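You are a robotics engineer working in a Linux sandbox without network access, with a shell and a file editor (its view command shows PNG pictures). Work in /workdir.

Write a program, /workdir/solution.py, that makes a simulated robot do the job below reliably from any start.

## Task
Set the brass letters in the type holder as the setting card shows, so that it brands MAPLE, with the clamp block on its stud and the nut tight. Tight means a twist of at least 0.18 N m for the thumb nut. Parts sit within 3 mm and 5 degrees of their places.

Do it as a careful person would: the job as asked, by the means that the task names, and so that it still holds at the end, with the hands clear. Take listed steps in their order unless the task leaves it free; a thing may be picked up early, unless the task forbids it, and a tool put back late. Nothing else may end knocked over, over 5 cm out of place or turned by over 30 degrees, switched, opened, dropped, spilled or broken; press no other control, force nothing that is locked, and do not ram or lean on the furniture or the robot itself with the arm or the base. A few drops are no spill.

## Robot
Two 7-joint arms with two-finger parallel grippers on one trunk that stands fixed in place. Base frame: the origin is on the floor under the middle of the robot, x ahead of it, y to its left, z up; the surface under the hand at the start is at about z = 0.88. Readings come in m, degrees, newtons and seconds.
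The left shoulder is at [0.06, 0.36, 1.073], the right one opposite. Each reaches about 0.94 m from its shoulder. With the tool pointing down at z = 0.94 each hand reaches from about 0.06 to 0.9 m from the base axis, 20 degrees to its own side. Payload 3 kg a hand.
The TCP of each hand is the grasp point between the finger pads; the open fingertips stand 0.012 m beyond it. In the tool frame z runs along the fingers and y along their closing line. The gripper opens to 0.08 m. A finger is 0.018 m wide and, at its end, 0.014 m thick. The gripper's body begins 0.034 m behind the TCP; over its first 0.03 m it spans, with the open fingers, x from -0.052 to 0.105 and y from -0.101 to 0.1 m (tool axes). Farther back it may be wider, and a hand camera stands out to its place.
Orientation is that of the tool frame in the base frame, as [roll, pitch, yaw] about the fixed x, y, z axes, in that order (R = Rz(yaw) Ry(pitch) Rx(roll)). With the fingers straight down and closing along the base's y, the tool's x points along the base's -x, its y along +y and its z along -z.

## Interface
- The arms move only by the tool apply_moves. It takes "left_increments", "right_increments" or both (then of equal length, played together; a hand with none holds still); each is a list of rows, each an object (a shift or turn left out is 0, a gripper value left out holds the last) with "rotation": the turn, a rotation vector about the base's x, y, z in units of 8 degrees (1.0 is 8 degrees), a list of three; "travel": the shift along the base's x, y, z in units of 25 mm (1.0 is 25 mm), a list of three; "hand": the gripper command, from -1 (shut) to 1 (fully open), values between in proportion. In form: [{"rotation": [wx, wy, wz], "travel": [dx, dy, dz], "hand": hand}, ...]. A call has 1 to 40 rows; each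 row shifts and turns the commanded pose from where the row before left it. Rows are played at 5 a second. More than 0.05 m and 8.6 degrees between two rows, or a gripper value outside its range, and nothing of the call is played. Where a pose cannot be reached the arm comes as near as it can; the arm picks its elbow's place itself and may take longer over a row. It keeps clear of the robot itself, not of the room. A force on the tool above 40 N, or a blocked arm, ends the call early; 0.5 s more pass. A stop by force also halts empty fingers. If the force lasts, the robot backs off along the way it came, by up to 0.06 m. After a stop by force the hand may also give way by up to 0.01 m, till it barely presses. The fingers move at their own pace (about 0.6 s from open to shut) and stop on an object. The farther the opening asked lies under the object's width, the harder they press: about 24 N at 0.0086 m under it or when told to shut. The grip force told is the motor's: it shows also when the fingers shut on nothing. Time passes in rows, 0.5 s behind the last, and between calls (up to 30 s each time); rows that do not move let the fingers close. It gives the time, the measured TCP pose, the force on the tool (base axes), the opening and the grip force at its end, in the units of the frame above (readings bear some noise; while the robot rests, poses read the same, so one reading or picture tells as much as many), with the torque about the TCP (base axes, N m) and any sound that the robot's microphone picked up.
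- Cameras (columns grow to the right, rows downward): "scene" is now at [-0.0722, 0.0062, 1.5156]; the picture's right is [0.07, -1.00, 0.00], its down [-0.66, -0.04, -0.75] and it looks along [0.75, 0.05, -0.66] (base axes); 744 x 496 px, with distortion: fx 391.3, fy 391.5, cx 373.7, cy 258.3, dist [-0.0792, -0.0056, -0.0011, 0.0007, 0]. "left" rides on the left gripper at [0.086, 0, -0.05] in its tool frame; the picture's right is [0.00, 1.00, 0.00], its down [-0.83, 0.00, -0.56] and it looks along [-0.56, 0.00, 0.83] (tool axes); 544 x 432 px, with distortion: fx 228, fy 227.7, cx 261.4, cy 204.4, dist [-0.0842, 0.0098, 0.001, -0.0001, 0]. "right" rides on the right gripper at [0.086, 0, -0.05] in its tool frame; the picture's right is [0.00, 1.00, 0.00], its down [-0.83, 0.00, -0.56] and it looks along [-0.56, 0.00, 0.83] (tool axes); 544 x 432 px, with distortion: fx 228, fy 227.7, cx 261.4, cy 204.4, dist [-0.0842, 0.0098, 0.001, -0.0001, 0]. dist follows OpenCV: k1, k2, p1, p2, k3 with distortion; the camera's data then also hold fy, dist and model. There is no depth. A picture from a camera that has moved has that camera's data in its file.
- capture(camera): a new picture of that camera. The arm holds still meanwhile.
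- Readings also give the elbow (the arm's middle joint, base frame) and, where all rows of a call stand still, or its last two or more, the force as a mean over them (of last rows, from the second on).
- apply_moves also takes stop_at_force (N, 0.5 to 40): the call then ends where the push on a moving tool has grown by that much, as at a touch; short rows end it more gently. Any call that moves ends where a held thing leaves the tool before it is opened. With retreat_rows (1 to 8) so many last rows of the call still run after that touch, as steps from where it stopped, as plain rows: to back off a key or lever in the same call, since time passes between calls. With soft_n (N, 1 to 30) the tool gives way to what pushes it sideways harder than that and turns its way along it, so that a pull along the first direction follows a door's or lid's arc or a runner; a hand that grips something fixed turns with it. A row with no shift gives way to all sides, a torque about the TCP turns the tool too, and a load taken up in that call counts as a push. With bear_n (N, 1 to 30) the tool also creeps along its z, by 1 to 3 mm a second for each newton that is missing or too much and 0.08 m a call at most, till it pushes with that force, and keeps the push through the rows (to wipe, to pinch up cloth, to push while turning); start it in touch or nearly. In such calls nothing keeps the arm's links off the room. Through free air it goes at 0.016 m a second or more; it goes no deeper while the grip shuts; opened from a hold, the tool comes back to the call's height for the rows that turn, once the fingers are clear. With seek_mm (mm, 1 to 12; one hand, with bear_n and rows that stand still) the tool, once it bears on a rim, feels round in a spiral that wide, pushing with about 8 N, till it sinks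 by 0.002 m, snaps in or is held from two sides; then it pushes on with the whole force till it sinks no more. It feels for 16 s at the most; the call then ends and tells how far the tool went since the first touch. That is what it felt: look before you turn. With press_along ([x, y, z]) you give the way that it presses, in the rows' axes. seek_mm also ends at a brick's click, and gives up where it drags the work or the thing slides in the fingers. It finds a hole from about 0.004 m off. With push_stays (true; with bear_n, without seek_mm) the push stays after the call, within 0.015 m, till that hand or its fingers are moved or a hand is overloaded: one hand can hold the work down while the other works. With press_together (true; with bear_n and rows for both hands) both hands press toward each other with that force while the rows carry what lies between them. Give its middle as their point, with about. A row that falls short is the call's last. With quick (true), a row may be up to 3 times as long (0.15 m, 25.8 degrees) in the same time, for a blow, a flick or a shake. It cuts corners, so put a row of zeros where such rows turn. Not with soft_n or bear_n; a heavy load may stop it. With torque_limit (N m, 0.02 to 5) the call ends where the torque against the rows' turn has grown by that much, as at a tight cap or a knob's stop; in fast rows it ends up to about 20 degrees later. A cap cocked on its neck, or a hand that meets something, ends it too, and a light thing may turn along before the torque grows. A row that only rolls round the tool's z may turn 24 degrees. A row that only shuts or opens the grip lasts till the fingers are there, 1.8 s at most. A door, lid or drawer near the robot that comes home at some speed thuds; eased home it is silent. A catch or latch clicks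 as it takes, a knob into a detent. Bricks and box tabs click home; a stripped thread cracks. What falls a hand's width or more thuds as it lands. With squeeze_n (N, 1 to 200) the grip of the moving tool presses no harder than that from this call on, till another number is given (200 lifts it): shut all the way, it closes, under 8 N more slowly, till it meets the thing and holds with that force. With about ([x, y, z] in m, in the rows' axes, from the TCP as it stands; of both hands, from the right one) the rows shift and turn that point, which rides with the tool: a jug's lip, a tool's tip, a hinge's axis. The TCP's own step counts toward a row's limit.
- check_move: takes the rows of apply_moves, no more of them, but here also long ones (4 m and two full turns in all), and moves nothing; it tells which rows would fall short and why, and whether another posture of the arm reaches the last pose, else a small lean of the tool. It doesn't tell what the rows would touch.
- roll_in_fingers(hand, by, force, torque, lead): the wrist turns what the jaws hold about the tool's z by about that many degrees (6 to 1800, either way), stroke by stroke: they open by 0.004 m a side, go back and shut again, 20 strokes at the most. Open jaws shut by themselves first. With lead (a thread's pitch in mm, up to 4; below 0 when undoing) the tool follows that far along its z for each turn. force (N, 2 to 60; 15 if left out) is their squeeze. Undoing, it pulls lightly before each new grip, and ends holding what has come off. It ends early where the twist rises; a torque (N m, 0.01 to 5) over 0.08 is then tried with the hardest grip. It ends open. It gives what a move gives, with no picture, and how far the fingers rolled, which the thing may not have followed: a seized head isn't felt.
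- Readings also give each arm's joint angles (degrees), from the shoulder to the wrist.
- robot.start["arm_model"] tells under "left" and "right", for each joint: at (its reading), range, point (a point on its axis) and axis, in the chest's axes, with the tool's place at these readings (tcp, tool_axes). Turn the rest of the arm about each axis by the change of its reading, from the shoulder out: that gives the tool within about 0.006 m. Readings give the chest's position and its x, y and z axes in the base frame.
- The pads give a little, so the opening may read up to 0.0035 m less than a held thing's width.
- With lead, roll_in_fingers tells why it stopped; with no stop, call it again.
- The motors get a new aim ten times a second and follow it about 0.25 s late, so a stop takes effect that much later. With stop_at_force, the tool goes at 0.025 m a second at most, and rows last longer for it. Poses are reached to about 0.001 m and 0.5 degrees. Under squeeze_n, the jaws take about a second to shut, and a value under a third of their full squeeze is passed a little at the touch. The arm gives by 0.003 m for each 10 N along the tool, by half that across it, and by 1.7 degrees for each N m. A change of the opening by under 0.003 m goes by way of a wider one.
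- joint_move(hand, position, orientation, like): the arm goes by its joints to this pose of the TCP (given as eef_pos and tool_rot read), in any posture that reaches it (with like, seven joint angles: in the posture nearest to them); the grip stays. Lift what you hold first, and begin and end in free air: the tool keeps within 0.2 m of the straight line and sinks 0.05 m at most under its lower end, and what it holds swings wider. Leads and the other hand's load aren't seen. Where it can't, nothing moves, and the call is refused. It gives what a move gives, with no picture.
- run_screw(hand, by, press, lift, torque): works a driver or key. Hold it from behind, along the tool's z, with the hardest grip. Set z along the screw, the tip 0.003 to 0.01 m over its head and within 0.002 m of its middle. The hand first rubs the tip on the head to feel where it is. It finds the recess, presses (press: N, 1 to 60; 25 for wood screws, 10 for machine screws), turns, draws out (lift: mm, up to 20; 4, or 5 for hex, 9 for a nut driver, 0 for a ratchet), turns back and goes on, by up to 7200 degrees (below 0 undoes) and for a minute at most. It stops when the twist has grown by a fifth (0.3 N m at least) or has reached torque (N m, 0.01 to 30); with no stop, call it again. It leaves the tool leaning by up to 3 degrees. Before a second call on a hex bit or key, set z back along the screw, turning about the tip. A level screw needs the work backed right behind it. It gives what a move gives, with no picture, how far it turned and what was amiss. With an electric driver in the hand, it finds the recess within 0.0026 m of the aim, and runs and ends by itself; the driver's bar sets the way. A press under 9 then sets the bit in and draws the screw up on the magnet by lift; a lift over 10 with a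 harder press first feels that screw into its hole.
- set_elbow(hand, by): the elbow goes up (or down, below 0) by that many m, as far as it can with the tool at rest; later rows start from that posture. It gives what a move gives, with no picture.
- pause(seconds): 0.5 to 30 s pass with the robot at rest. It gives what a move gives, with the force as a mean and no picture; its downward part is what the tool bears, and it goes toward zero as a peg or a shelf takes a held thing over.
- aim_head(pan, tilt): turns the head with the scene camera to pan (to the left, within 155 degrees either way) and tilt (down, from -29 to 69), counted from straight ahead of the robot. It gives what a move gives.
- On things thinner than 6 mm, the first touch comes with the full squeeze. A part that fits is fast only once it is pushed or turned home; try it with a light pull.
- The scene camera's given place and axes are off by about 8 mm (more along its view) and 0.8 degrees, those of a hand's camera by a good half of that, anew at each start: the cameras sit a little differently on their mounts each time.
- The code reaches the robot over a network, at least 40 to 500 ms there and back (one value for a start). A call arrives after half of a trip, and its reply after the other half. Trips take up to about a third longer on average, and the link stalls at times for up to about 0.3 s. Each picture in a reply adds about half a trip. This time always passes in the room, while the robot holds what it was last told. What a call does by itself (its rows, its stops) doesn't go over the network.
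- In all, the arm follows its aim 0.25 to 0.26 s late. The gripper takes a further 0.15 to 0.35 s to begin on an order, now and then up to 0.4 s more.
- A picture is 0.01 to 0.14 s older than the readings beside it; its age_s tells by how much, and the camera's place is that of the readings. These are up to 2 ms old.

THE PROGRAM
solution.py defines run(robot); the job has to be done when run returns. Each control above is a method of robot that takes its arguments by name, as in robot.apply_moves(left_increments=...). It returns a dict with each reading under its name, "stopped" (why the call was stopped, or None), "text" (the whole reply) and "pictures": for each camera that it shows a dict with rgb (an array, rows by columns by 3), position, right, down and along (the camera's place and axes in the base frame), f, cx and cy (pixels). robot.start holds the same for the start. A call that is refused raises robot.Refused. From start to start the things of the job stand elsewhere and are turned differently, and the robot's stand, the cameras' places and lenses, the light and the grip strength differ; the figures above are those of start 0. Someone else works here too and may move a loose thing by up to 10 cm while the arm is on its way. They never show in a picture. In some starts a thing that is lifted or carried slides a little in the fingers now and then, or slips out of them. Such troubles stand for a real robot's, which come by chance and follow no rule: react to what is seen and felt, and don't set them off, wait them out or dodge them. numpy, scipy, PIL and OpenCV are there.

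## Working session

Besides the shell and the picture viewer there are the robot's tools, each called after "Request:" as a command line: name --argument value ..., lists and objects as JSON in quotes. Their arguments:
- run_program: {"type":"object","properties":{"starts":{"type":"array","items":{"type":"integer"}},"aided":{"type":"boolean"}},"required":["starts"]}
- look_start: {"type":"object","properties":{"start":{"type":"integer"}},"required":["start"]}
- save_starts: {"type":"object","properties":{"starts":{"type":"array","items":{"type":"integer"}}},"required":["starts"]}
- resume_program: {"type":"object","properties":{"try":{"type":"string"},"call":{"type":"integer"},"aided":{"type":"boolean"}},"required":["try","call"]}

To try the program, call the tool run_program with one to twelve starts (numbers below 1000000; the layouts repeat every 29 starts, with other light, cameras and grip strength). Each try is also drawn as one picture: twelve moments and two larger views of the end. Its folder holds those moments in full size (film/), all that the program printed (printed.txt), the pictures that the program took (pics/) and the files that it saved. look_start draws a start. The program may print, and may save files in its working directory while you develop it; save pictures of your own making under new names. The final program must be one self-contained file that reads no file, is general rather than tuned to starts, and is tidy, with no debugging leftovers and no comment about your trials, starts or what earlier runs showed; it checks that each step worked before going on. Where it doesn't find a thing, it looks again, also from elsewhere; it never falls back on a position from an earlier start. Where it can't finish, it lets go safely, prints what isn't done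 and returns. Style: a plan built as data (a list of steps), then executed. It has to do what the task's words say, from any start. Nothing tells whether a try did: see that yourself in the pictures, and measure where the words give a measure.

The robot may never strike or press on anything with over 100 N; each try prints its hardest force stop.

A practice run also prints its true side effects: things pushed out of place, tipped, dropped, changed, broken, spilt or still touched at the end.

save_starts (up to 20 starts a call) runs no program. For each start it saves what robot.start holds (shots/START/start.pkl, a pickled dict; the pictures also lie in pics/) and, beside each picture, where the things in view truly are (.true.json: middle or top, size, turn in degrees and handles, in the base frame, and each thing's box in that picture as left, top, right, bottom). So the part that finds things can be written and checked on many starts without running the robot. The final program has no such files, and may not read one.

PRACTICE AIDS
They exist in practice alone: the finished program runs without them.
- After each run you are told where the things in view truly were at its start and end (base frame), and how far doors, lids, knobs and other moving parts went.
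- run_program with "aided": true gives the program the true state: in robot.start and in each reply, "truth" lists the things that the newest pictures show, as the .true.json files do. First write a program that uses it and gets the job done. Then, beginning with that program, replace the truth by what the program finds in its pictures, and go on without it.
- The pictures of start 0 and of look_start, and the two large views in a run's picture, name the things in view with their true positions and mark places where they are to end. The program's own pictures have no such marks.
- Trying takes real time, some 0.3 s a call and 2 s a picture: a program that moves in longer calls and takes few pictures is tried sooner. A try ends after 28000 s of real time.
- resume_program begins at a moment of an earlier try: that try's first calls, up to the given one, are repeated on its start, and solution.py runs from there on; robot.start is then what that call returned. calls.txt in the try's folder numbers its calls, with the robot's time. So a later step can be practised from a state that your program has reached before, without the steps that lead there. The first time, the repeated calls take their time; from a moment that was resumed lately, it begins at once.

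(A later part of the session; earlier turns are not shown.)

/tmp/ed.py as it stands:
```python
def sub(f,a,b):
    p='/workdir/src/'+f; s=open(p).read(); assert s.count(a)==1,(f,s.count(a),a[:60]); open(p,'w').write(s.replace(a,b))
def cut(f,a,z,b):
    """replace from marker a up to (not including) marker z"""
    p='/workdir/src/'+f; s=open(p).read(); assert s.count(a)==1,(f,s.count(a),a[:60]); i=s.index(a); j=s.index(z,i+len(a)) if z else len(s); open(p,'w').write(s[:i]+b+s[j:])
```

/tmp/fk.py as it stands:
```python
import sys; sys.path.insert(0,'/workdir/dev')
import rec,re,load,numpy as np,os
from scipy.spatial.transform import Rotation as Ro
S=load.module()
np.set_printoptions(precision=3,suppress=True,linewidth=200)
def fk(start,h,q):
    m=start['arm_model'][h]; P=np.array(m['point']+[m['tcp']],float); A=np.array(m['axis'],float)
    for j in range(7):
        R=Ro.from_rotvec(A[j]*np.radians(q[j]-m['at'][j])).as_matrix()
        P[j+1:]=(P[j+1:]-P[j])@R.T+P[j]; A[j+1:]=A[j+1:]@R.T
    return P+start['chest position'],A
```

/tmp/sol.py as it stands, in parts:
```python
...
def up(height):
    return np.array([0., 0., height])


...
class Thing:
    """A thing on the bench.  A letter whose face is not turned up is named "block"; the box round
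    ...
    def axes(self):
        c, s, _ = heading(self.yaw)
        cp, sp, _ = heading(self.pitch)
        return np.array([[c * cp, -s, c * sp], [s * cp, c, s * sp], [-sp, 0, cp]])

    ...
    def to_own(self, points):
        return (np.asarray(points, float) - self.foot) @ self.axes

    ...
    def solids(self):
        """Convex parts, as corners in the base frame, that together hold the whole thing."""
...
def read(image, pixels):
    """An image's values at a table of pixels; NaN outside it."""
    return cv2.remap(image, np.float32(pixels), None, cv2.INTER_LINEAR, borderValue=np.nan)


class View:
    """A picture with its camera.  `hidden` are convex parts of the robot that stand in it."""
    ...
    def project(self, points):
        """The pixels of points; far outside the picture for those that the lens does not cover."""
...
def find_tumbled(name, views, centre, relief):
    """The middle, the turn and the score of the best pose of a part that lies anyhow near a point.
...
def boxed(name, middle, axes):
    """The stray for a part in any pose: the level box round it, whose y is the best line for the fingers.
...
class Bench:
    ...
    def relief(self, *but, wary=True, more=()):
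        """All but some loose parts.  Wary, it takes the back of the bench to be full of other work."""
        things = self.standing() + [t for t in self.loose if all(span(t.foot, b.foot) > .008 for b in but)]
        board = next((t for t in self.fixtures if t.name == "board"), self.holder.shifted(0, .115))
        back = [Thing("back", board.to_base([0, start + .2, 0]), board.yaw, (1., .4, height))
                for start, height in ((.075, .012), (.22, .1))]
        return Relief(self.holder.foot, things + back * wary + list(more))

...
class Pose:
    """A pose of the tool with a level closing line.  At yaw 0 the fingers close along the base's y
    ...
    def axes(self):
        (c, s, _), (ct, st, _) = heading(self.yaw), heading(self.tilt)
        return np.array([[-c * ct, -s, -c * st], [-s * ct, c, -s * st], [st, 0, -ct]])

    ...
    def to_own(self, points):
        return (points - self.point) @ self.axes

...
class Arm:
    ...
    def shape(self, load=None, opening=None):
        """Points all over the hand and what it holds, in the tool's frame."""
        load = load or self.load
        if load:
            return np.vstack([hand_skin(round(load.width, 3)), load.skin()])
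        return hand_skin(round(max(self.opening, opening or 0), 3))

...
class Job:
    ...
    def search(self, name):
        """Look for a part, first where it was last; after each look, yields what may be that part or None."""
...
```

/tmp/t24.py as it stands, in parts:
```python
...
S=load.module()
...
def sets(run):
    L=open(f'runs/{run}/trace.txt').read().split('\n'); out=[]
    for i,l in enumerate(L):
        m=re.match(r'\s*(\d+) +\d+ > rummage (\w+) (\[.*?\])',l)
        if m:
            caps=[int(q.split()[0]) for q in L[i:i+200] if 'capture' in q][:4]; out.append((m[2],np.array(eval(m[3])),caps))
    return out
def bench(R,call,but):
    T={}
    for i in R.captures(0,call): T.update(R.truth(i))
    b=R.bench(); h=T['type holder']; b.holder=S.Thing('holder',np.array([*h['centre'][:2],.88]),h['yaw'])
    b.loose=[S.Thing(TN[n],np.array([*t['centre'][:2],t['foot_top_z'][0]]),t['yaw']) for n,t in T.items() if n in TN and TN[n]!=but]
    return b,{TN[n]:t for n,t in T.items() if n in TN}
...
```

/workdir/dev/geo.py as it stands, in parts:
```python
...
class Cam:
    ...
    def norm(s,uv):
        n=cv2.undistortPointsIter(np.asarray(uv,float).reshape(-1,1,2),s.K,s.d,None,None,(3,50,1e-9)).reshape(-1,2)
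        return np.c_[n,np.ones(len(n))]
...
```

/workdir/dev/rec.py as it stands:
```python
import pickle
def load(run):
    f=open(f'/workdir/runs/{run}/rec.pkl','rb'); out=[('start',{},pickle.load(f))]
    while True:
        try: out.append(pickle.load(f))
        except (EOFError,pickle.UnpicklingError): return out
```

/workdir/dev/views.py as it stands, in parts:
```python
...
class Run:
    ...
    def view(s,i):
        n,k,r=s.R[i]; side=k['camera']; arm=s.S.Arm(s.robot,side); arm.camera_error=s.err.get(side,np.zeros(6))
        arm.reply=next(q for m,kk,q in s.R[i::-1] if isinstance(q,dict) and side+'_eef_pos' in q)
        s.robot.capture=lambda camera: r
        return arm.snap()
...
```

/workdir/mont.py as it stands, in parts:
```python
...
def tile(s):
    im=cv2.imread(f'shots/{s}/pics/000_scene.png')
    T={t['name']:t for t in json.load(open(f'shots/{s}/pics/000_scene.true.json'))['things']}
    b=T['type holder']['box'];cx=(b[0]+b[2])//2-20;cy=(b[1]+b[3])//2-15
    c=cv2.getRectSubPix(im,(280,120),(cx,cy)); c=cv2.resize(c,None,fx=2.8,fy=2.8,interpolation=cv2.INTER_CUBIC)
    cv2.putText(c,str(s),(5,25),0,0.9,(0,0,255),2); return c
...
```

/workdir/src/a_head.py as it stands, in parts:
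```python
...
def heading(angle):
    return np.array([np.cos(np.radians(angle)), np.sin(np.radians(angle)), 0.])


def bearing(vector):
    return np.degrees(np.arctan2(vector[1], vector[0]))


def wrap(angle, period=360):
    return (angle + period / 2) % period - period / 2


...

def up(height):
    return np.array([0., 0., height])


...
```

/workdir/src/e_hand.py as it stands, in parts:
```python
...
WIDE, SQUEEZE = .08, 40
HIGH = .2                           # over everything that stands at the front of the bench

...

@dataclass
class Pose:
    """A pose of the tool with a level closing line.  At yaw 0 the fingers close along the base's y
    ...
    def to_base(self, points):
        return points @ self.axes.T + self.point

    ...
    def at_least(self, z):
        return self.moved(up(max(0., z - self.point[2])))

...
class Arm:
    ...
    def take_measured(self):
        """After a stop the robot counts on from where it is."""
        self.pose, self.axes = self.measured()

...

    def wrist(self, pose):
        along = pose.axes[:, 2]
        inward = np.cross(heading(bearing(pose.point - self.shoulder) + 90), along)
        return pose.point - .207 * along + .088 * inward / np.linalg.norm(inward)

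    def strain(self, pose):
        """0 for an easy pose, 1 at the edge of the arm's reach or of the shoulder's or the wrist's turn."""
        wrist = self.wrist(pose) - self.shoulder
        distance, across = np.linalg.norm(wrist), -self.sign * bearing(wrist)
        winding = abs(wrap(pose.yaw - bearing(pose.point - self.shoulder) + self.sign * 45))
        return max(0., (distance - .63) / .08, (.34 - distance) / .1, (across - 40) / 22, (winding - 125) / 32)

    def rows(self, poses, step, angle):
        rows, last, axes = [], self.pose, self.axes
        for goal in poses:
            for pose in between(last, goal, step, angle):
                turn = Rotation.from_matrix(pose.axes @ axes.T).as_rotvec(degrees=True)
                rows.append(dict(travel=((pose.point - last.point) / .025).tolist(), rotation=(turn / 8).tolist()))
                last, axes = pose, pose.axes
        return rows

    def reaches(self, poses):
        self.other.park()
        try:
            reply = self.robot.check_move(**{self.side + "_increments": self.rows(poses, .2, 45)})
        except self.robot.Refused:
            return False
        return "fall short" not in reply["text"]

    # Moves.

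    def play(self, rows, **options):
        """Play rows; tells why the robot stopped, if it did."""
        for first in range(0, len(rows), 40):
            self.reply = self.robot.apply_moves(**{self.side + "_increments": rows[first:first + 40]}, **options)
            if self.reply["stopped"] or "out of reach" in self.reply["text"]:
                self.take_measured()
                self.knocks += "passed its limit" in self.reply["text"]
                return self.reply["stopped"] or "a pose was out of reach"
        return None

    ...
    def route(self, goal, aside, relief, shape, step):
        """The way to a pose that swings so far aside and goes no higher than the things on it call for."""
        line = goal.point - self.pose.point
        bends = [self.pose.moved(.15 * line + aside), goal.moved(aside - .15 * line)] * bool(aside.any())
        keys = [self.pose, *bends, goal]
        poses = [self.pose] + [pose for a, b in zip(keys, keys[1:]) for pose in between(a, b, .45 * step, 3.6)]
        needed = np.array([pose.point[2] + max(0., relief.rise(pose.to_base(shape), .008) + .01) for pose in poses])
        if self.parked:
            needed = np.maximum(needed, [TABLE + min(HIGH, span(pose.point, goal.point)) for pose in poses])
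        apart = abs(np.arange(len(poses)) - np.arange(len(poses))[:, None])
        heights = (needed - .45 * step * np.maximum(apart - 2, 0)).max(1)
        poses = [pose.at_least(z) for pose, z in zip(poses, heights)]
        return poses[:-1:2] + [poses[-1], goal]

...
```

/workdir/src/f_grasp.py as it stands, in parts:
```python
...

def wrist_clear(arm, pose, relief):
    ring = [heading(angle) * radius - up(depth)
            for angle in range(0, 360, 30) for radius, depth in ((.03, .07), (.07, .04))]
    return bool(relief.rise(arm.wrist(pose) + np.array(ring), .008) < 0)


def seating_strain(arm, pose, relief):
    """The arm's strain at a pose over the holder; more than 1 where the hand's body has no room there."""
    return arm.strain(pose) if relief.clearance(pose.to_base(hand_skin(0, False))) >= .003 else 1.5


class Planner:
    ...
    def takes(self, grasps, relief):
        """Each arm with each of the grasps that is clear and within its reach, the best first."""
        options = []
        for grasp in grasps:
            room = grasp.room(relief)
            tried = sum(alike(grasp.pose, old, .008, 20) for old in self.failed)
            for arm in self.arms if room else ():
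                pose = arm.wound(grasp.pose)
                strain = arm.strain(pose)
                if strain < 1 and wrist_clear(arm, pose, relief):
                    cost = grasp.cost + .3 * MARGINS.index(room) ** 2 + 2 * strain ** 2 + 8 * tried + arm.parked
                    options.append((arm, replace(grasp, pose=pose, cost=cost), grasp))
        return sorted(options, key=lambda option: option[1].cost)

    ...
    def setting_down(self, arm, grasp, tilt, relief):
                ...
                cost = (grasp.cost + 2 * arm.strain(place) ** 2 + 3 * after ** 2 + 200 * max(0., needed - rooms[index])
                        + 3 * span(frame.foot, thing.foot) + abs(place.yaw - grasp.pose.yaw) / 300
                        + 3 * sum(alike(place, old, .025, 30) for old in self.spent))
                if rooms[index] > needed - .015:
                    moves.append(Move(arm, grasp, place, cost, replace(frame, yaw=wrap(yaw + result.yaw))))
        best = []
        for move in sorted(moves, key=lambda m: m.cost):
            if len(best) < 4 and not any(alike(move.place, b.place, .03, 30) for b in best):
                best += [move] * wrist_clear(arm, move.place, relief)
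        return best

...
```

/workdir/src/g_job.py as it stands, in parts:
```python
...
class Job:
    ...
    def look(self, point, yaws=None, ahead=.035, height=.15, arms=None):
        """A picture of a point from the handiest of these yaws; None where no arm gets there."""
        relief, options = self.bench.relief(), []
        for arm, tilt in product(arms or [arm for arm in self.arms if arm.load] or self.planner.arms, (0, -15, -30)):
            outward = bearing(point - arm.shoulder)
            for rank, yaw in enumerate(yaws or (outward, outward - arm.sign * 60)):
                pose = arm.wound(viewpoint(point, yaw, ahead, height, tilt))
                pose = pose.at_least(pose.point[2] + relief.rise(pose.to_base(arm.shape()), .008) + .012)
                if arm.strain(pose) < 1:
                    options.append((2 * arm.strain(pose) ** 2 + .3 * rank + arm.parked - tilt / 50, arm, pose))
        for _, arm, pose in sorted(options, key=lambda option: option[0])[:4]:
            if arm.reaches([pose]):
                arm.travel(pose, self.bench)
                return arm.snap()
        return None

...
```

```bash
cd /workdir; cat src/b_view.py; sed -n 215,393p src/c_find.py; cat /tmp/t24.py
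```

```text
# ---------------------------------------------------------------- pictures

def ramp(values, low, high):
    return np.clip((values - low) / (high - low), 0, 1).astype(np.float32)


def read(image, pixels):
    """An image's values at a table of pixels; NaN outside it."""
    return cv2.remap(image, np.float32(pixels), None, cv2.INTER_LINEAR, borderValue=np.nan)


class View:
    """A picture with its camera.  `hidden` are convex parts of the robot that stand in it."""

    def __init__(self, picture, hidden=()):
        self.rgb = np.asarray(picture["rgb"], np.uint8)
        self.origin = np.array(picture["position"], float)
        axes = np.array([picture["right"], picture["down"], picture["along"]], float).T
        self.axes = Rotation.from_matrix(axes).as_matrix()
        self.focal = np.array([picture["f"], picture.get("fy", picture["f"])], float)
        self.centre = np.array([picture["cx"], picture["cy"]], float)
        self.dist = np.array(picture.get("dist", np.zeros(5)), float)
        self.hand = self.mask(hidden, 5)

    def correct(self, error):
        self.origin = self.origin + self.axes @ error[:3]
        self.axes = self.axes @ Rotation.from_rotvec(error[3:]).as_matrix()

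    def project(self, points):
        """The pixels of points; far outside the picture for those that the lens does not cover."""
        local = (np.asarray(points, float) - self.origin) @ self.axes
        depth = np.maximum(local[..., 2], np.hypot(local[..., 0], local[..., 1]) / 4)
        x, y = local[..., 0] / depth, local[..., 1] / depth
        k1, k2, p1, p2, k3 = self.dist
        r = np.minimum(x * x + y * y, 3.)
        gain = 1 + r * (k1 + r * (k2 + r * k3))
        bent = np.stack([x * gain + 2 * p1 * x * y + p2 * (r + 2 * x * x),
                         y * gain + 2 * p2 * x * y + p1 * (r + 2 * y * y)], -1)
        return bent * self.focal + self.centre

    def rays(self, pixels):
        """The directions of pixels, in the camera's own axes."""
        bent = (np.asarray(pixels, float) - self.centre) / self.focal
        flat = cv2.undistortPointsIter(bent.reshape(-1, 1, 2), np.eye(3), self.dist, None, None,
                                       (3, 40, 1e-9)).reshape(-1, 2)
        return np.c_[flat, np.ones(len(flat))]

    def sample(self, image, points):
        return read(image, self.project(points))

    def through(self, point, z):
        """Where the line of sight through a point meets the level z."""
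        line = point - self.origin
        return self.origin + line * (z - self.origin[2]) / line[2]

    def sight(self, point):
        """The camera's distance from a point, counted larger where it looks at it aslant."""
        line = self.origin - point
        return float(line @ line / max(line[2], 1e-3))

    def outline(self, solid):
        """The outline of a convex solid in the picture, its edges bent by the lens."""
        flat = (solid - self.origin) @ self.axes
        flat = flat[:, :2] / np.maximum(flat[:, 2:], 1e-3)
        ring = solid[cv2.convexHull(flat.astype(np.float32), returnPoints=False)[:, 0]]
        shares = np.arange(8)[:, None] / 8
        edges = ring[:, None] + (np.roll(ring, -1, 0) - ring)[:, None] * shares
        return self.project(edges.reshape(-1, 3))

    def mask(self, solids, grow=0):
        """The pixels that the solids cover."""
        image = np.zeros(self.rgb.shape[:2], np.uint8)
        for solid in solids:
            cv2.fillPoly(image, [np.int32(self.outline(solid) * 16)], 1, shift=4)
        return cv2.dilate(image, disc(grow)) > 0

    @cached_property
    def cues(self):
        """How much each pixel looks like each material, taking the bench top as white."""
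        logs = np.log(cv2.GaussianBlur(self.rgb.astype(np.float32), (0, 0), .6) + 8)
        top = logs[:int(.6 * len(logs)):3, ::3].reshape(-1, 3)
        pale = top[(abs(top[:, 1] - top[:, 2] - .12) < .2) & (top[:, 0] > top[:, 2] - .05)]
        pale = pale if len(pale) > 100 else top
        red, green, blue = np.moveaxis(
            logs - np.median(pale[pale[:, 1] >= np.median(pale[:, 1])], 0), -1, 0)
        yellow, cold = green - blue, blue - red
        dim, brass = ramp(green, -.35, -.65), ramp(yellow, .06, .26)
        grey = ramp(cold, .04, .16) * ramp(cold, .6, .45)
        light, rich = np.exp((red + green) / 2), ramp(yellow, .2, .4)
        cues = dict(light=light, brass=brass, rich=rich, ink=ramp(light, .45, .3) * (1 - rich),
                    iron=grey * dim, steel=grey * (1 - dim), blue=ramp(cold, .4, .7),
                    dull=ramp(green, -.15, -.4) * ramp(yellow, .35, .15) * ramp(cold, .6, .45),
                    wood=dim * (1 - brass) * ramp(red - green, .03, .08),
                    bare=ramp(abs(yellow), .15, .09) * ramp(abs(cold), .2, .12))
        return {name: np.where(self.hand, np.nan, cue).astype(np.float32) for name, cue in cues.items()}

    def slopes(self, blur):
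        """How the brightness and the hue change along the rows and down the columns, per pixel."""
        logs = np.log(self.rgb.astype(np.float32) + 8)
        both = cv2.GaussianBlur(np.dstack([logs[..., :2].mean(2), logs[..., 1] - logs[..., 2]]), (0, 0), blur)
        return np.where(self.hand[..., None], np.float32(np.nan), np.dstack(np.gradient(both, axis=(1, 0))))

    def cue(self, name, without=()):
        """A cue, blanked (NaN) where the hand or the given solids stand in the picture."""
        return np.where(self.mask(without, 2), np.float32(np.nan), self.cues[name])

    def shows(self, thing):
        return bool(np.isfinite(self.sample(self.cues["light"], thing.solids()[0][None])).all())


@lru_cache(None)
def disc(radius):
    return cv2.getStructuringElement(cv2.MORPH_ELLIPSE, (2 * radius + 1, 2 * radius + 1))


def lattice(centre, yaw, half_x, half_y, step):
    """Level points around a centre: columns run along the yaw, rows across it."""
    x = np.arange(-round(half_x / step), round(half_x / step) + 1) * step
    y = np.arange(-round(half_y / step), round(half_y / step) + 1) * step
    return centre + x[None, :, None] * heading(yaw) + y[:, None, None] * heading(yaw + 90)


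def turned_to_face(block, views):
    """The block with its x pointing to the side to be turned up, where the views tell which: the side
    that bears its face or, if it stands on its face, a narrow one."""
    x, y, z = block.size
    ways = [replace(block, yaw=wrap(block.yaw + 90 * k), size=(y, x, z) if k % 2 else (x, y, z), face=True)
            for k in range(4)]
    ways = [(engraving(way, views), way) for way in ways if way.size[0] > max(x, y) - .0035]
    seen = [(share, way) for share, way in ways if share is not None and share > .18]
    unseen = [way for share, way in ways if share is None]
    if seen or len(unseen) == 1 and z < BODY - .001:
        way = max(seen, key=lambda pair: pair[0])[1] if seen else unseen[0]
        return replace(way, size=(BODY, *way.size[1:]))
    return max((way for _, way in ways), key=lambda way: way.size[0]) if z > BODY - .001 else block


def brass_spots(view, without):
    """The middles of the letter-sized brass patches in a view, the richest in colour first."""
    points = lattice(np.r_[view.origin[:2], TABLE + .018], 0, .3, .3, .002)
    brass, rich = (cv2.GaussianBlur(np.nan_to_num(view.sample(view.cue(name, without), points)), (0, 0), 3.5)
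                   for name in ("brass", "rich"))
    level = brass + .3 * rich
    peaks = np.argwhere((level == cv2.dilate(level, disc(4))) & (brass > .4) & (rich > .08))
    return [points[r, c] for r, c in sorted(peaks, key=lambda peak: -rich[tuple(peak)])]


def hole_depth(part, view):
    """How much darker than its rim the hole of the clamp block or the nut is, from 0 to 1."""
    hole = np.array([CLAMP_HOLE if part.name == "clamp" else 0, 0, part.size[2]])
    ring = np.array([heading(angle) for angle in range(0, 360, 20)])
    rings = part.to_base(hole + ring * np.array([.0012, .0024, .0044, .006])[:, None, None])
    light = np.nan_to_num(view.sample(view.cues["light"], rings), nan=1)
    return float(1 - light[:2].mean() / light[2:].mean())


def fit_part(part, view, without=()):
    """The clamp block or the nut fitted to the picture; the score counts its outline and its hole."""
    part = fit_outline(part, [view], without, (5, 2))
    if part.name == "nut":
        part = part.shifted(*climb(lambda c: hole_depth(part.shifted(*c), view), np.array([.002, .002])))
    else:
        part = max((part, part.shifted(0, 0, 180)), key=lambda t: hole_depth(t, view))
    return replace(part, yaw=wrap(part.yaw), score=min(part.score, 2 * hole_depth(part, view)))


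def refit(thing, view, without=()):
    """A letter, the clamp block or the nut fitted anew near its pose; None if it is not there."""
    if thing.name in WIDTH:
        fit = fit_face(thing, view)
        if fit.score < LETTER_SURE:
            fit = max([fit] + read_faces(view, thing.foot, .012, [thing.name]), key=lambda t: t.score)
        return fit if fit.score > LETTER_SURE else None
    fit = fit_part(thing, view, without)
    return fit if fit.score > .6 * PART_SURE else None


@lru_cache(None)
def wireframe(name):
    """Points on a part's edges, from its middle; the edges' directions; and the normals of the faces at them."""
    half, axes = np.array(SIZE[name]) / 2, np.eye(3)
    if name == "nut":
        rings = ((.0125, half[2], 1, 1), (.0125, COLLAR[1] - half[2], -1, 1), (COLLAR[0], -half[2], -1, 0),
                 (.0028, half[2], 1, 0), (.0028, -half[2], -1, 0))
        rows = [(heading(angle) * radius + up(z), heading(angle + 90), heading(angle) * rim, up(side))
                for radius, z, side, rim in rings for angle in range(0, 360, 20 if radius > .005 else 60)]
    else:
        rows = [((a * share + b * m + c * n) * half, a, b * m, c * n)
                for a, b, c in (np.roll(axes, k, 0) for k in range(3))
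                for m, n, share in product((-1, 1), (-1, 1), (-.8, -.3, .3, .8))]
    return np.array(rows).transpose(1, 0, 2)


def tint(name, view):
    """Where a picture has the colours of a part, seen from any side."""
    cues = ("brass", "ink") if name in WIDTH else ("steel", "dull") if name == "clamp" else ("iron", "ink")
    return sum(view.cues[cue] for cue in cues).clip(0, 1)


def edge_match(name, middles, turns, views, slopes, relief):
    """For many poses of a part, how well the pictures show its edges and its colour, from 0 to 1."""
    offsets, along, *normals = wireframe(name)[:, None] @ turns.as_matrix().transpose(0, 2, 1)
    points = middles[:, None] + offsets
    bare = relief.top(points, .002) < points[..., 2] + .002
    logs, counts = [], []
    for view, slope in zip(views, slopes):
        lines, pixels = view.origin - points, view.project(points)
        way = view.project(points + .001 * along) - pixels
        way /= np.linalg.norm(way, axis=-1, keepdims=True) + 1e-9
        right, down = np.split(read(slope, pixels), 2, -1)
        across, lengthwise = (np.linalg.norm(right * x + down * y, axis=-1)
                              for x, y in ((way[..., 1:], -way[..., :1]), (way[..., :1], way[..., 1:])))
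        shown = bare & np.isfinite(across) & (np.maximum(*((lines * normal).sum(-1) for normal in normals)) > 0)
        inner = middles[:, None] + .6 * offsets[:, ::3] + up(.002)
        colour = np.nan_to_num(view.sample(tint(name, view), inner), nan=.8).mean(1)
        counts.append(shown.sum(1) + 1e-3)
        logs.append(np.log(np.where(shown, np.clip(across - lengthwise, 0, 1), 0).sum(1) / counts[-1] * colour + .05))
    return np.exp(np.average(logs, 0, counts)) * np.minimum(1, np.sum(counts, 0) / (18 * len(views)))


def find_tumbled(name, views, centre, relief):
    """The middle, the turn and the score of the best pose of a part that lies anyhow near a point.
    Many random poses that rest on the relief are scored, and the best ones varied ever more finely."""
    random = np.random.default_rng(0)

    def resting(points, turns):
        clouds = points[:, None] + .88 * wireframe(name)[0] @ turns.as_matrix().transpose(0, 2, 1)
        return points + np.outer(relief.rise(clouds, 0) + .0012, up(1))

    spots = lattice(centre, 0, .075, .075, .002).reshape(-1, 3)
    spots[:, 2] = relief.top(spots) + min(SIZE[name]) / 2
    shares = np.nan_to_num(mosaic(views, [tint(name, view) for view in views], spots[None])[0]) ** 4 + 1e-9
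    count, batch = 48000, 4000
    leans = random.uniform(0, 90, count) * random.integers(0, 2, count)
    turns = (Rotation.from_euler("yz", np.c_[leans, random.uniform(0, 360, count)], degrees=True)
             * Rotation.create_group("O")[random.integers(0, 24, count)])
    middles = resting(random.choice(spots, count, p=shares / shares.sum()), turns)
    for blur, keep, spread in ((2.5, 400, .002), (2, 200, .0015), (1.5, 100, .001),
                               (1, 50, .0007), (1, 50, .0004), (1, 1, 0)):
        slopes = [view.slopes(blur) * blur / .06 for view in views]
        scores = np.concatenate([edge_match(name, middles[k:k + batch], turns[k:k + batch], views, slopes, relief)
                                 for k in range(0, len(middles), batch)])
        scores -= 50 * np.maximum(0, abs(middles - resting(middles, turns))[:, 2] - .002)
        best = np.repeat(np.argsort(-scores)[:keep], batch // keep)
        middles = middles[best] + random.normal(0, spread, (batch, 3))
        turns = Rotation.from_rotvec(random.normal(0, 60 * spread, (batch, 3))) * turns[best]
    return middles[0], turns[0].as_matrix(), scores.max()


def boxed(name, middle, axes):
    """The stray for a part in any pose: the level box round it, whose y is the best line for the fingers.
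    It has a face where the clamp block stands on edge or the nut's top does not look upward."""
    top = axes[:, 2]
    if name == "nut":
        yaw = bearing(top)
    else:
        yaw = bearing(axes[:, np.argmin(abs(axes[2]) - 2.5 * np.array(SIZE[name]))]) - 90
    box = Thing("stray", middle, yaw, (0, 0, 0), face=dict(nut=top[2], clamp=abs(top[2])).get(name, 1) < .4)
    points = wireframe(name)[0] if name == "nut" else Thing(name, np.zeros(3), 0).body() - up(SIZE[name][2] / 2)
    points = box.to_own(middle + points @ axes.T)
    low, high = points.min(0), points.max(0)
    return replace(box, foot=box.to_base([*(low + high)[:2] / 2, low[2]]), size=tuple(high - low))


def camera_error(views):
    """The shift and turn of a hand's camera that make its views of the bench top's grain agree."""
    sift, marks = cv2.SIFT_create(contrastThreshold=.008), []
    for view in views:
        middle = view.through(view.origin + view.axes @ [0, -.2, 1], TABLE)
        points = lattice(middle, 0, .24, .24, .0008)
        level = view.sample(view.cues["light"], points)
        shown = cv2.erode(np.uint8(np.isfinite(level)), disc(6))
        found, looks = sift.detectAndCompute(np.uint8(np.clip(np.nan_to_num(level, nan=1) * 180, 0, 255)), shown)
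        if len(found) > 10:
            at = points[0, 0] + np.array([(*mark.pt, 0) for mark in found]) * .0008
            marks.append((view, at, view.rays(view.project(at)), looks))
    pairs = []
    for (view_a, at_a, rays_a, looks_a), (view_b, at_b, rays_b, looks_b) in combinations(marks, 2):
        same = np.array([(m.queryIdx, m.trainIdx) for m, n in cv2.BFMatcher().knnMatch(looks_a, looks_b, k=2)
                         if m.distance < .7 * n.distance and span(at_a[m.queryIdx], at_b[m.trainIdx]) < .035])
        if len(same) > 5:
            pairs.append((view_a, rays_a[same[:, 0]], view_b, rays_b[same[:, 1]]))
    if len(pairs) < 4:
        raise Mishap("the hand's camera finds too little of the bench top again")

    def gaps(error):
        twist = Rotation.from_rotvec(error[3:]).as_matrix()

        def hit(view, rays):
            origin, lines = view.origin + view.axes @ error[:3], rays @ (view.axes @ twist).T
            return origin[:2] + lines[:, :2] * (TABLE - origin[2]) / lines[:, 2:]
        return np.concatenate([(hit(*pair[:2]) - hit(*pair[2:])).ravel() for pair in pairs]) * 1000

    error = np.zeros(6)
    for scale in (2, .7, .3):
        error = least_squares(gaps, error, loss="cauchy", f_scale=scale, x_scale=1e-3).x
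    if np.median(abs(gaps(error))) > 1 or np.linalg.norm(error[:3]) > .045:
        raise Mishap("the views of the hand's camera do not agree")
    return error

import sys,time,re,glob; sys.path.insert(0,'dev')
import load, views, numpy as np
S=load.module()
TN={**{f'letter {k.lower()} type':k for k in S.WIDTH},'clamp block':'clamp','thumb nut':'nut'}
def sets(run):
    L=open(f'runs/{run}/trace.txt').read().split('\n'); out=[]
    for i,l in enumerate(L):
        m=re.match(r'\s*(\d+) +\d+ > rummage (\w+) (\[.*?\])',l)
        if m:
            caps=[int(q.split()[0]) for q in L[i:i+200] if 'capture' in q][:4]; out.append((m[2],np.array(eval(m[3])),caps))
    return out
def bench(R,call,but):
    T={}
    for i in R.captures(0,call): T.update(R.truth(i))
    b=R.bench(); h=T['type holder']; b.holder=S.Thing('holder',np.array([*h['centre'][:2],.88]),h['yaw'])
    b.loose=[S.Thing(TN[n],np.array([*t['centre'][:2],t['foot_top_z'][0]]),t['yaw']) for n,t in T.items() if n in TN and TN[n]!=but]
    return b,{TN[n]:t for n,t in T.items() if n in TN}
def show(tag,name,vs,p,b,T):
    t0=time.time(); m,ax,sc=S.find_tumbled(name,vs,p,b.relief(wary=False)); box=S.boxed(name,m,ax); t=T[name]
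    print(tag,name,f'score {sc:.2f} err',np.round((box.middle-t['centre'])*1000).astype(int),'top z %.2f'%ax[2,2],'true tilt',t['tilt'],'box',np.round(np.array(box.size)*1000).astype(int),box.face,f'{time.time()-t0:.0f}s',flush=True)
if __name__=='__main__':
    for run in sys.argv[2:]:
        R=views.Run(S,run)
        for name,p,caps in sets(run):
            vs=[R.view(c) for c in caps]
            if sys.argv[1]=='pos':
                b,T=bench(R,caps[-1],name); show(f'{run}:{caps[0]}',name,vs,p,b,T)
                for other in ('nut','clamp'):
                    if other!=name and S.span(T[other]['centre'],p)<.11:
                        b,T=bench(R,caps[-1],other); show('    also',other,vs,np.array(T[other]['centre']),b,T)
            else:
                b,T=bench(R,caps[-1],None)
                for n in ["clamp"]: show(f'NEG {run}:{caps[0]}',n,vs,p,b,T)
```

```bash
cd /workdir; cat dev/views.py; grep -c "> rummage" runs/0{19,2}*/trace.txt | grep -v ":0"; python /tmp/t24.py pos 022_start33 2>&1 | grep -v also | head -7
```

```text
import re, numpy as np, rec
class Run:
    def __init__(s,S,run):
        s.S=S; s.R=rec.load(run); s.name=run
        s.err={}; side=None
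        for l in open(f'/workdir/runs/{run}/trace.txt'):
            if '> calibrate' in l: side=l.split()[-1]
            if '< calibrate' in l: s.err[side]=np.array(eval(l[l.index('['):]))
            if '< map_fixtures' in l:
                s.fix=[S.Thing(n,np.array(eval(p)),float(y)) for n,p,y in re.findall(r'(\w+)(\[[-\d., ]+\]) (-?[\d.]+)',l)]
        class Rb: start=s.R[0][2]
        s.robot=Rb()
    def captures(s,a=0,b=9999):
        return [i for i,(n,k,r) in enumerate(s.R) if n=='capture' and a<=i<=b and k['camera']!='scene']
    def view(s,i):
        n,k,r=s.R[i]; side=k['camera']; arm=s.S.Arm(s.robot,side); arm.camera_error=s.err.get(side,np.zeros(6))
        arm.reply=next(q for m,kk,q in s.R[i::-1] if isinstance(q,dict) and side+'_eef_pos' in q)
        s.robot.capture=lambda camera: r
        return arm.snap()
    def truth(s,i): return {t['name']:t for t in s.R[i][2].get('truth',[])}
    def bench(s):
        b=s.S.Bench(s.fix[0]); b.fixtures=s.fix[1:]; b.ground=s.S.lattice(b.holder.foot,b.holder.yaw,.4,.3,.002); b.bare=np.zeros(b.ground.shape[:2],np.float32); return b
runs/019_start0/trace.txt:5
runs/019_start1/trace.txt:5
runs/019_start12/trace.txt:5
runs/019_start13/trace.txt:4
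runs/019_start16/trace.txt:5
runs/019_start19/trace.txt:2
runs/019_start3/trace.txt:5
runs/019_start7/trace.txt:4
runs/020_start0/trace.txt:3
runs/020_start1/trace.txt:5
runs/020_start3/trace.txt:4
runs/021_start11/trace.txt:2
runs/021_start18/trace.txt:2
runs/021_start4/trace.txt:2
runs/021_start8/trace.txt:2
runs/021_start9/trace.txt:4
runs/022_start11/trace.txt:1
runs/022_start17/trace.txt:3
runs/022_start33/trace.txt:6
runs/022_start47/trace.txt:4
runs/022_start9/trace.txt:3
022_start33:212 E score 0.64 err [-171  -20   22] top z -0.05 true tilt 90 box [23 26 27] False 15s
022_start33:246 E score 0.63 err [-171  -20   23] top z -0.04 true tilt 90 box [23 26 28] False 11s
022_start33:283 E score 0.64 err [-171  -20   23] top z 0.02 true tilt 90 box [23 26 27] False 11s
022_start33:321 E score 0.62 err [-171  -20   22] top z -0.05 true tilt 90 box [23 26 28] False 14s
022_start33:356 E score 0.63 err [-171  -20   23] top z -0.02 true tilt 90 box [23 25 27] False 9s
022_start33:393 E score 0.62 err [-171  -20   23] top z -0.02 true tilt 90 box [23 26 27] False 9s
```

```bash
cd /workdir; cat /tmp/ed.py; cat > /tmp/t42.py <<'E'
import sys; sys.argv=[sys.argv[0],'x',*sys.argv[1:]]
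src=open('/tmp/t24.py').read().split("if __name__")[0]; exec(src)
import cv2
def edges(view,boxes,w):
    image=np.zeros(view.rgb.shape[:2],np.uint8)
    for box in boxes:
        for a,b in ((i,i|bit) for i in range(8) for bit in (1,2,4) if not i&bit):
            cv2.polylines(image,[np.int32(view.project(np.linspace(box[a],box[b],9))*16)],False,1,w,shift=4)
    return image>0
_sl=S.View.slopes
def slopes(self,blur):
    s=_sl(self,blur)
    if getattr(self,'ed',None) is not None: s=np.where(self.ed[...,None],np.float32(np.nan),s)
    return s
S.View.slopes=slopes
def holder_at(run,call):
    h=None
    for l in open(f'runs/{run}/trace.txt'):
        if int(l.split()[0])>call: break
        m=re.search(r'< (?:follow_holder|map_fixtures) \[?holder(\[.*?\]) (-?[\d.]+)',l)
        if m: h=S.Thing('holder',np.array(eval(m[1])),float(m[2]))
    return h
for run in sys.argv[2:]:
    R=views.Run(S,run)
    for k,(name,p,caps) in enumerate(sets(run)):
        if run=='022_start33' and k>1: break
        vs=[R.view(c) for c in caps]; b,T=bench(R,caps[-1],name); b.holder=holder_at(run,caps[0])
        if np.hypot(*np.maximum(0,abs(b.holder.to_own(p))[:2]-[.08,.02]))>.075: continue
        out=[]
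        for w in (0,3):
            for v in vs: v.ed=edges(v,b.holder.solids()[1:4],w) if w else None
            m,ax,sc=S.find_tumbled(name,vs,p,b.relief(wary=False)); box=S.boxed(name,m,ax)
            out.append(f'{sc:.2f} err {np.linalg.norm(box.middle-T[name]["centre"])*1000:.0f}')
        print(run,caps[0],name,*out,'true',np.round(b.holder.to_own(T[name]['centre'])*1000).astype(int),T[name]['tilt'],flush=True)
E
(OMP_NUM_THREADS=1 python /tmp/t42.py 022_start33 019_start0 019_start1 019_start12 019_start13 020_start0 022_start47 > /tmp/o1 2>&1 & OMP_NUM_THREADS=1 python /tmp/t42.py 019_start16 019_start19 019_start3 019_start7 020_start1 020_start3 > /tmp/o2 2>&1; wait); cat /tmp/o1 /tmp/o2
```

```text
def sub(f,a,b):
    p='/workdir/src/'+f; s=open(p).read(); assert s.count(a)==1,(f,s.count(a),a[:60]); open(p,'w').write(s.replace(a,b))
def cut(f,a,z,b):
    """replace from marker a up to (not including) marker z"""
    p='/workdir/src/'+f; s=open(p).read(); assert s.count(a)==1,(f,s.count(a),a[:60]); i=s.index(a); j=s.index(z,i+len(a)) if z else len(s); open(p,'w').write(s[:i]+b+s[j:])
Still running in the background as job /tmp/bash_jobs.1000/323095e2e01f (pid 8013).
```

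```bash
cd /workdir; cat > /tmp/t43.py <<'E'
exec(open('/tmp/fk.py').read())
import pickle
rows=[r for r in pickle.load(open('/tmp/arm_rows.pkl','rb')) if r['point'][2]<1.05 and abs(r['tilt'])>12]
def unit(v): return v/np.linalg.norm(v,axis=-1,keepdims=True)
def model(r,sw,n=3):
    pose=S.Pose(r['point'],r['yaw'],r['tilt']); sign=1 if r['h']=='left' else -1
    along,swings=pose.axes[:,2],np.radians(sw)[:,None]
    wrist=flange=pose.point-.207*along+0*swings
    for _ in range(n):
        line=wrist-r['shoulder']; d=np.linalg.norm(line,axis=1,keepdims=True); side=unit(np.cross(S.up(1),line))
        elbow=np.cos(swings)*np.cross(line/d,side)+sign*np.sin(swings)*side
        angle=np.arccos(np.clip((d**2+.393**2-.327**2)/(2*.393*d),-1,1))+.21
        fore=np.cos(angle)*line/d-np.sin(angle)*elbow
        axis=unit(np.cross(fore,along)); wrist=flange+.088*np.cross(axis,along)
    return wrist,wrist+.09*axis
for sw in ([5],[-20,5,35],[-30,-10,10,30,50],[-40,0,40]):
  for n in (2,3):
    e=[];dz=[]
    for r in rows:
        w,h=model(r,np.array(sw,float),n); H=r['P'][5]+.09*r['A'][5]
        if H[2]<1.08: e.append(np.linalg.norm(h-H,axis=1).min()); dz.append(h[:,2].min()-H[2])
    print(sw,n,len(e),'err',np.percentile(e,[50,90,97,100]),'dz',np.percentile(dz,[0,50,90,100]))
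E
python /tmp/t43.py
```

```text
[5] 2 307 err [0.014 0.047 0.087 0.178] dz [-0.03   0.001  0.01   0.042]
[5] 3 307 err [0.011 0.044 0.073 0.094] dz [-0.028  0.001  0.01   0.038]
[-20, 5, 35] 2 307 err [0.01  0.026 0.037 0.08 ] dz [-0.04  -0.003  0.002  0.029]
[-20, 5, 35] 3 307 err [0.007 0.025 0.029 0.043] dz [-0.04  -0.004  0.002  0.028]
[-30, -10, 10, 30, 50] 2 307 err [0.006 0.026 0.037 0.082] dz [-0.047 -0.007  0.001  0.024]
[-30, -10, 10, 30, 50] 3 307 err [0.006 0.021 0.028 0.035] dz [-0.047 -0.007  0.     0.002]
[-40, 0, 40] 2 307 err [0.006 0.029 0.042 0.084] dz [-0.058 -0.008  0.001  0.027]
[-40, 0, 40] 3 307 err [0.006 0.024 0.039 0.047] dz [-0.069 -0.008  0.     0.004]
```

```bash
cd /workdir; cp -r src /tmp/src_before_arm; cat > /tmp/e1.py <<'E'
exec(open('/tmp/ed.py').read())
sub('a_head.py','''def up(height):''','''def unit(vectors):
    return vectors / np.linalg.norm(vectors, axis=-1, keepdims=True)


def up(height):''')
sub('e_hand.py','''HIGH = .2  ''','''UPPER_ARM, FOREARM = .327, .393
SWINGS = np.radians([-30, -10, 10, 30, 50])[:, None]        # of the elbow, outward from straight up
HIGH = .2  ''')
cut('e_hand.py','    def wrist(self, pose):','    def rows(','''    def strain(self, pose):
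        """0 for an easy pose, 1 at the edge of the arm's reach or of the shoulder's or the wrist's turn."""
        along, outward = pose.axes[:, 2], bearing(pose.point - self.shoulder)
        wrist = pose.point - .207 * along + .088 * unit(np.cross(heading(outward + 90), along)) - self.shoulder
        distance, across = np.linalg.norm(wrist), -self.sign * bearing(wrist)
        winding = abs(wrap(pose.yaw - outward + self.sign * 45))
        return max(0., (distance - .63) / .08, (.34 - distance) / .1, (across - 40) / 22, (winding - 125) / 32)

    def wrist_rise(self, pose, relief):
        """How far the wrist, its housing and the forearm have to rise to be clear, however the elbow is held."""
        along = pose.axes[:, 2]
        wrists = flanges = np.tile(pose.point - .207 * along, SWINGS.shape)
        for _ in range(3):
            reach = np.linalg.norm(wrists - self.shoulder, axis=1, keepdims=True)
            ahead = (wrists - self.shoulder) / reach
            left = unit(np.cross(up(1), ahead))
            elbows = np.cos(SWINGS) * np.cross(ahead, left) + self.sign * np.sin(SWINGS) * left
            slopes = .21 + np.arccos(np.minimum(1, (reach ** 2 + FOREARM ** 2 - UPPER_ARM ** 2) / (2 * FOREARM * reach)))
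            forearms = np.cos(slopes) * ahead - np.sin(slopes) * elbows
            hinges = unit(np.cross(forearms, along))
            wrists = flanges + .088 * np.cross(hinges, along)
        centres = np.vstack([flanges, wrists, wrists + .09 * hinges, wrists + .06 * hinges - .12 * forearms])
        return relief.rise((centres[:, None] + underside(.06)).reshape(-1, 3), .008)

    def rise(self, pose, relief, shape):
        """How far a pose has to rise for the hand, with that shape, and the arm to pass."""
        return max(relief.rise(pose.to_base(shape), .008) + .01, self.wrist_rise(pose, relief))

''')
sub('e_hand.py','''@dataclass
class Pose:''','''@lru_cache(None)
def underside(radius):
    """Points on the lower half of a ball."""
    return radius * np.array([heading(angle) * heading(dip)[0] - up(heading(dip)[1])
                              for angle in range(0, 360, 30) for dip in (15, 45, 75)])


@dataclass
class Pose:''')
sub('e_hand.py','''max(0., relief.rise(pose.to_base(shape), .008) + .01) for pose''','''max(0., self.rise(pose, relief, shape)) for pose''')
sub('e_hand.py','''            if self.reply["stopped"] or "out of reach" in self.reply["text"]:
                self.take_measured()
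                self.knocks += "passed its limit" in self.reply["text"]
                return self.reply["stopped"] or "a pose was out of reach"
''','''            troubles = [line for line in self.reply["text"].splitlines() if "out of reach" in line or "leant on" in line]
            if self.reply["stopped"] or troubles:
                self.take_measured()
                self.knocks += any(sign in self.reply["text"] for sign in ("passed its limit", "was blocked"))
                return self.reply["stopped"] or troubles[0]
''')
cut('f_grasp.py','def wrist_clear(','def seating_strain','')
sub('f_grasp.py','if strain < 1 and wrist_clear(arm, pose, relief):','if strain < 1 and arm.wrist_rise(pose, relief) < 0:')
sub('f_grasp.py','best += [move] * wrist_clear(arm, move.place, relief)','best += [move] * bool(arm.wrist_rise(move.place, relief) < 0)')
sub('g_job.py','pose = pose.at_least(pose.point[2] + relief.rise(pose.to_base(arm.shape()), .008) + .012)','pose = pose.at_least(pose.point[2] + arm.rise(pose, relief, arm.shape()) + .002)')
E
python /tmp/e1.py; grep -h "out of reach" -r runs/022*/trace.txt | head -3 | cut -c1-300; python - <<'E'
import sys; sys.path.insert(0,'dev')
import rec
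R=rec.load('022_start11'); print([l for l in R[93][2]['text'].split('\n') if 'reach' in l])
E
./tr.sh 022_start11 84 96; cat /tmp/t8.py
```

```text
 93  181 ! examine the right arm stopped: a pose was out of reach
 93  181 ! locate the right arm stopped: a pose was out of reach
['right hand out of reach, approached as far as the arm can: row 5 (row 5: the arm is stretched; short by 0.013 m and 0.0 degrees)']
 84 165 < take_in [H[.7194,.0809,.888] -92.3 s0.93/.22,clamp[.6001,-.1028,.88] -36.3 s0.90/.24,P[.6303,-.1554,.88] -51.4 s0.95/.29,A[.5731,-.1594,.88] 76.6 s0.96/.28,nut[.6637,-.0999,.88] 3.4 s0.70/.14,M[.7653,
 87 172 apply r 12 [.7694,-.0593,1.0047] [179.9,30.0,-90.5] F [.2,-.7,-.3] M -.02 w .0342 .0 
 91 178 apply r 22 [.7587,-.009,.9553] [179.8,-.1,-.3] F [.7,.1,.4] M .0 w .0342 .1 
 93 181 apply r 32 [.7557,-.0119,1.0661] [-180.0,.0,-.7] F [-.4,-.6,.9] M -.01 w .0342 .0 
 93 181 ! examine the right arm stopped: a pose was out of reach
 93 181 ! locate the right arm stopped: a pose was out of reach
 93 181 > recover
 96 188 apply r 28 [.6612,.0537,.9901] [-179.9,.0,-179.7] F [.2,-1.0,-.1] M -.03 w .0342 .0 
# offline: each layout, a letter laid down at its own place or at random places; count moves
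import sys; sys.path.insert(0,'/workdir/dev')
from load import *
import json
S=module()
def setup(s):
    class R:
        Refused=ValueError
    r=R(); r.start=pickle.load(open(f'shots/{s}/start.pkl','rb')); T={t['name']:t for f in glob.glob(f'shots/{s}/pics/*.true.json') for t in json.load(open(f))['things']}
    job=S.Job(r)
    for a in job.arms:
        a.parked=True
        a.reaches=lambda poses,a=a: all(-a.sign*S.bearing(a.wrist(p)-a.shoulder)<53 and np.linalg.norm(a.wrist(p)-a.shoulder)<.705 for p in poses)
    mk=lambda n,k:S.Thing(n,np.array([*T[k]['centre'][:2],T[k]['foot_top_z'][0]]),T[k]['yaw'])
    h=mk('holder','type holder'); B=job.bench=S.Bench(h)
    at=lambda n,x,y:S.Thing(n,h.to_base([x,y,0]),h.yaw)
    B.fixtures=[mk('board','type board') if 'type board' in T else at('board',.035,.115),mk('card','setting card') if 'setting card' in T else at('card',-.24,.03),at('vice',.3235,-.009),at('scale',.123,.336)]
    B.ground=S.lattice(h.foot,h.yaw,.4,.3,.002); v=h.to_own(B.ground)[...,1]; B.bare=np.float32((v>-.085)&(v<.2))
    N={'clamp':'clamp block','nut':'thumb nut',**{c:f'letter {c.lower()} type' for c in 'AEHLMPS'}}
    for n,k in N.items():
        if k not in T: continue
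        t=mk(n,k)
        if T[k]['tilt']: t=lay(t,abs(T[k]['foot_top_z'][1]-T[k]['foot_top_z'][0]-.022)<.0005,t.yaw)
        B.loose.append(t)
    job.planner=S.Planner(B,job.arms); return job
def lay(t,deep,yaw):
    w=S.WIDTH[t.name]; b=S.Thing('block',t.foot,yaw+90*deep,(.025,w,.022) if deep else (.025,.022,w),face=True); b.true=t.name; return b
def play(job):
    B=job.bench; out=[]; worst=0
    for n in list(S.ROW)+['clamp','nut']:
        for i in range(8):
            t=B.named(n) or next((x for x in B.loose if getattr(x,'true',0)==n),None)
            if t is None: break
            try: m=job.choose(t,2.5+2*i)
            except S.Mishap as e: out.append(f'{n}:FAIL'); B.forget(t); break
            B.forget(m.grasp.thing); onb='B' if m.result and m.result.foot[2]>.885 else ''
            if m.result or i: out.append(f"{n if m.grasp.thing is t else '*'+m.grasp.thing.name}:{m.arm.side[0]}{m.cost:.0f}{onb}"+(f'({m.grasp.pose.tilt:.0f}>{m.place.tilt:.0f})' if m.result and m.place.tilt else ''))
            if not m.result: B.seated.append(n); break
            res=m.result; job.planner.spent.append(m.place)
            if res.name=='block' and not res.face: n2=m.grasp.thing.true; res=S.Thing(n2,res.foot,res.yaw+(90 if abs(res.size[0]-.022)<.0005 else 0))
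            elif res.name=='block': res.true=m.grasp.thing.true
            B.loose.append(res)
        else: out.append('LOOP')
    return ' '.join(out)
if __name__=='__main__':
    extra=int(sys.argv[1])
    for s in map(int,sys.argv[2:]):
        job=setup(s); rng=np.random.default_rng(s+100*extra); t0=time.time(); B=job.bench
        for n in rng.choice(list(S.ROW),2*(extra>0),replace=False):
            t=B.named(n)
            if t: B.loose.remove(t); B.loose.append(lay(t,rng.integers(2),rng.uniform(0,360)))
        print(s,play(job),round(time.time()-t0),'s',flush=True)
```

```bash
cat /tmp/o1 /tmp/o2
```

```text
022_start33 212 E 0.64 err 174 0.61 err 169 true [ 52 171  11] 90
022_start33 246 E 0.64 err 174 0.61 err 174 true [ 51 170  11] 90
019_start0 88 clamp 0.83 err 1 0.85 err 0 true [44  3 44] 83
019_start0 173 clamp 0.83 err 1 0.87 err 0 true [44  3 44] 83
019_start0 258 clamp 0.82 err 1 0.87 err 1 true [44  3 44] 83
019_start0 343 clamp 0.83 err 1 0.83 err 1 true [44  3 44] 83
019_start0 428 clamp 0.81 err 1 0.86 err 1 true [43  3 44] 83
019_start1 92 clamp 0.76 err 2 0.76 err 2 true [30 49 11] 90
019_start1 174 clamp 0.77 err 2 0.78 err 2 true [30 49 11] 90
019_start1 256 clamp 0.75 err 2 0.74 err 1 true [31 49 11] 90
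019_start1 338 clamp 0.76 err 2 0.75 err 2 true [30 49 11] 90
019_start1 420 clamp 0.78 err 2 0.76 err 1 true [30 49 11] 90
019_start12 88 clamp 0.83 err 1 0.81 err 1 true [74 15 40] 0
019_start12 124 clamp 0.86 err 1 0.83 err 1 true [74 16 40] 0
019_start12 158 clamp 0.77 err 1 0.77 err 1 true [-136  -25    6] 0
019_start12 219 nut 0.99 err 1 0.99 err 1 true [ 54 -57   7] 0
019_start12 262 nut 1.00 err 1 0.99 err 1 true [ 54 -58   7] 0
019_start13 67 clamp 0.80 err 1 0.80 err 0 true [ 62 -78   6] 0
019_start13 100 clamp 0.75 err 1 0.74 err 0 true [ 87 -56   6] 0
019_start13 116 clamp 0.70 err 1 0.70 err 1 true [ 87 -56   6] 0
019_start13 201 nut 1.01 err 1 1.01 err 1 true [154  14   7] 0
020_start0 91 clamp 0.81 err 1 0.83 err 1 true [38 -4 42] 66
020_start0 129 clamp 0.75 err 0 0.75 err 0 true [149  24   6] 0
020_start0 193 nut 1.01 err 1 1.01 err 1 true [152 -18   7] 0
022_start47 96 E 0.77 err 2 0.67 err 10 true [-59   1  35] 0
022_start47 234 A 0.82 err 2 0.82 err 2 true [-150  -10   14] 0
022_start47 310 A 0.78 err 2 0.70 err 9 true [-7 -1 35] 0
022_start47 456 nut 1.01 err 1 1.01 err 1 true [132  49   7] 0
019_start16 91 clamp 0.72 err 1 0.72 err 1 true [ 85 -61   6] 180
019_start16 177 nut 0.92 err 2 0.93 err 0 true [119 -82   7] 180
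019_start16 230 nut 0.93 err 1 0.93 err 1 true [127 -48   7] 180
019_start16 310 nut 0.85 err 1 0.85 err 1 true [123 -51  13] 90
019_start16 345 nut 0.99 err 0 0.99 err 0 true [126 -53   7] 0
019_start19 87 clamp 0.82 err 1 0.83 err 2 true [118  33   6] 180
019_start19 151 nut 1.01 err 0 1.01 err 0 true [150 -11   7] 0
019_start3 66 clamp 0.82 err 1 0.71 err 1 true [41 -4 42] 59
019_start3 150 clamp 0.79 err 1 0.69 err 2 true [41 -5 42] 59
019_start3 235 clamp 0.81 err 2 0.90 err 1 true [41 -4 42] 59
019_start3 320 clamp 0.88 err 1 0.90 err 0 true [41 -5 42] 59
019_start3 405 clamp 0.81 err 0 0.77 err 1 true [40 -4 42] 59
019_start7 67 clamp 0.81 err 1 0.82 err 1 true [76 10 40] 4
019_start7 190 nut 1.03 err 2 1.02 err 2 true [97  0 11] 34
019_start7 229 nut 1.02 err 0 1.02 err 0 true [122   9   7] 0
020_start1 92 clamp 0.76 err 1 0.76 err 1 true [27 51 11] 90
020_start1 174 clamp 0.79 err 1 0.78 err 1 true [27 51 11] 90
020_start1 216 clamp 0.67 err 1 0.66 err 1 true [-136   -1   11] 90
020_start1 252 clamp 0.77 err 0 0.77 err 1 true [-136   -3    6] 0
020_start1 315 nut 1.00 err 1 1.00 err 1 true [ 92 -55   7] 0
020_start3 66 clamp 0.78 err 1 0.73 err 1 true [ 44 -16  45] 90
020_start3 100 clamp 0.83 err 1 0.84 err 0 true [127 -45   6] 0
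020_start3 161 nut 0.99 err 1 0.98 err 1 true [56 16 41] 0
020_start3 196 nut 1.01 err 1 1.01 err 1 true [128  37   7] 0
```

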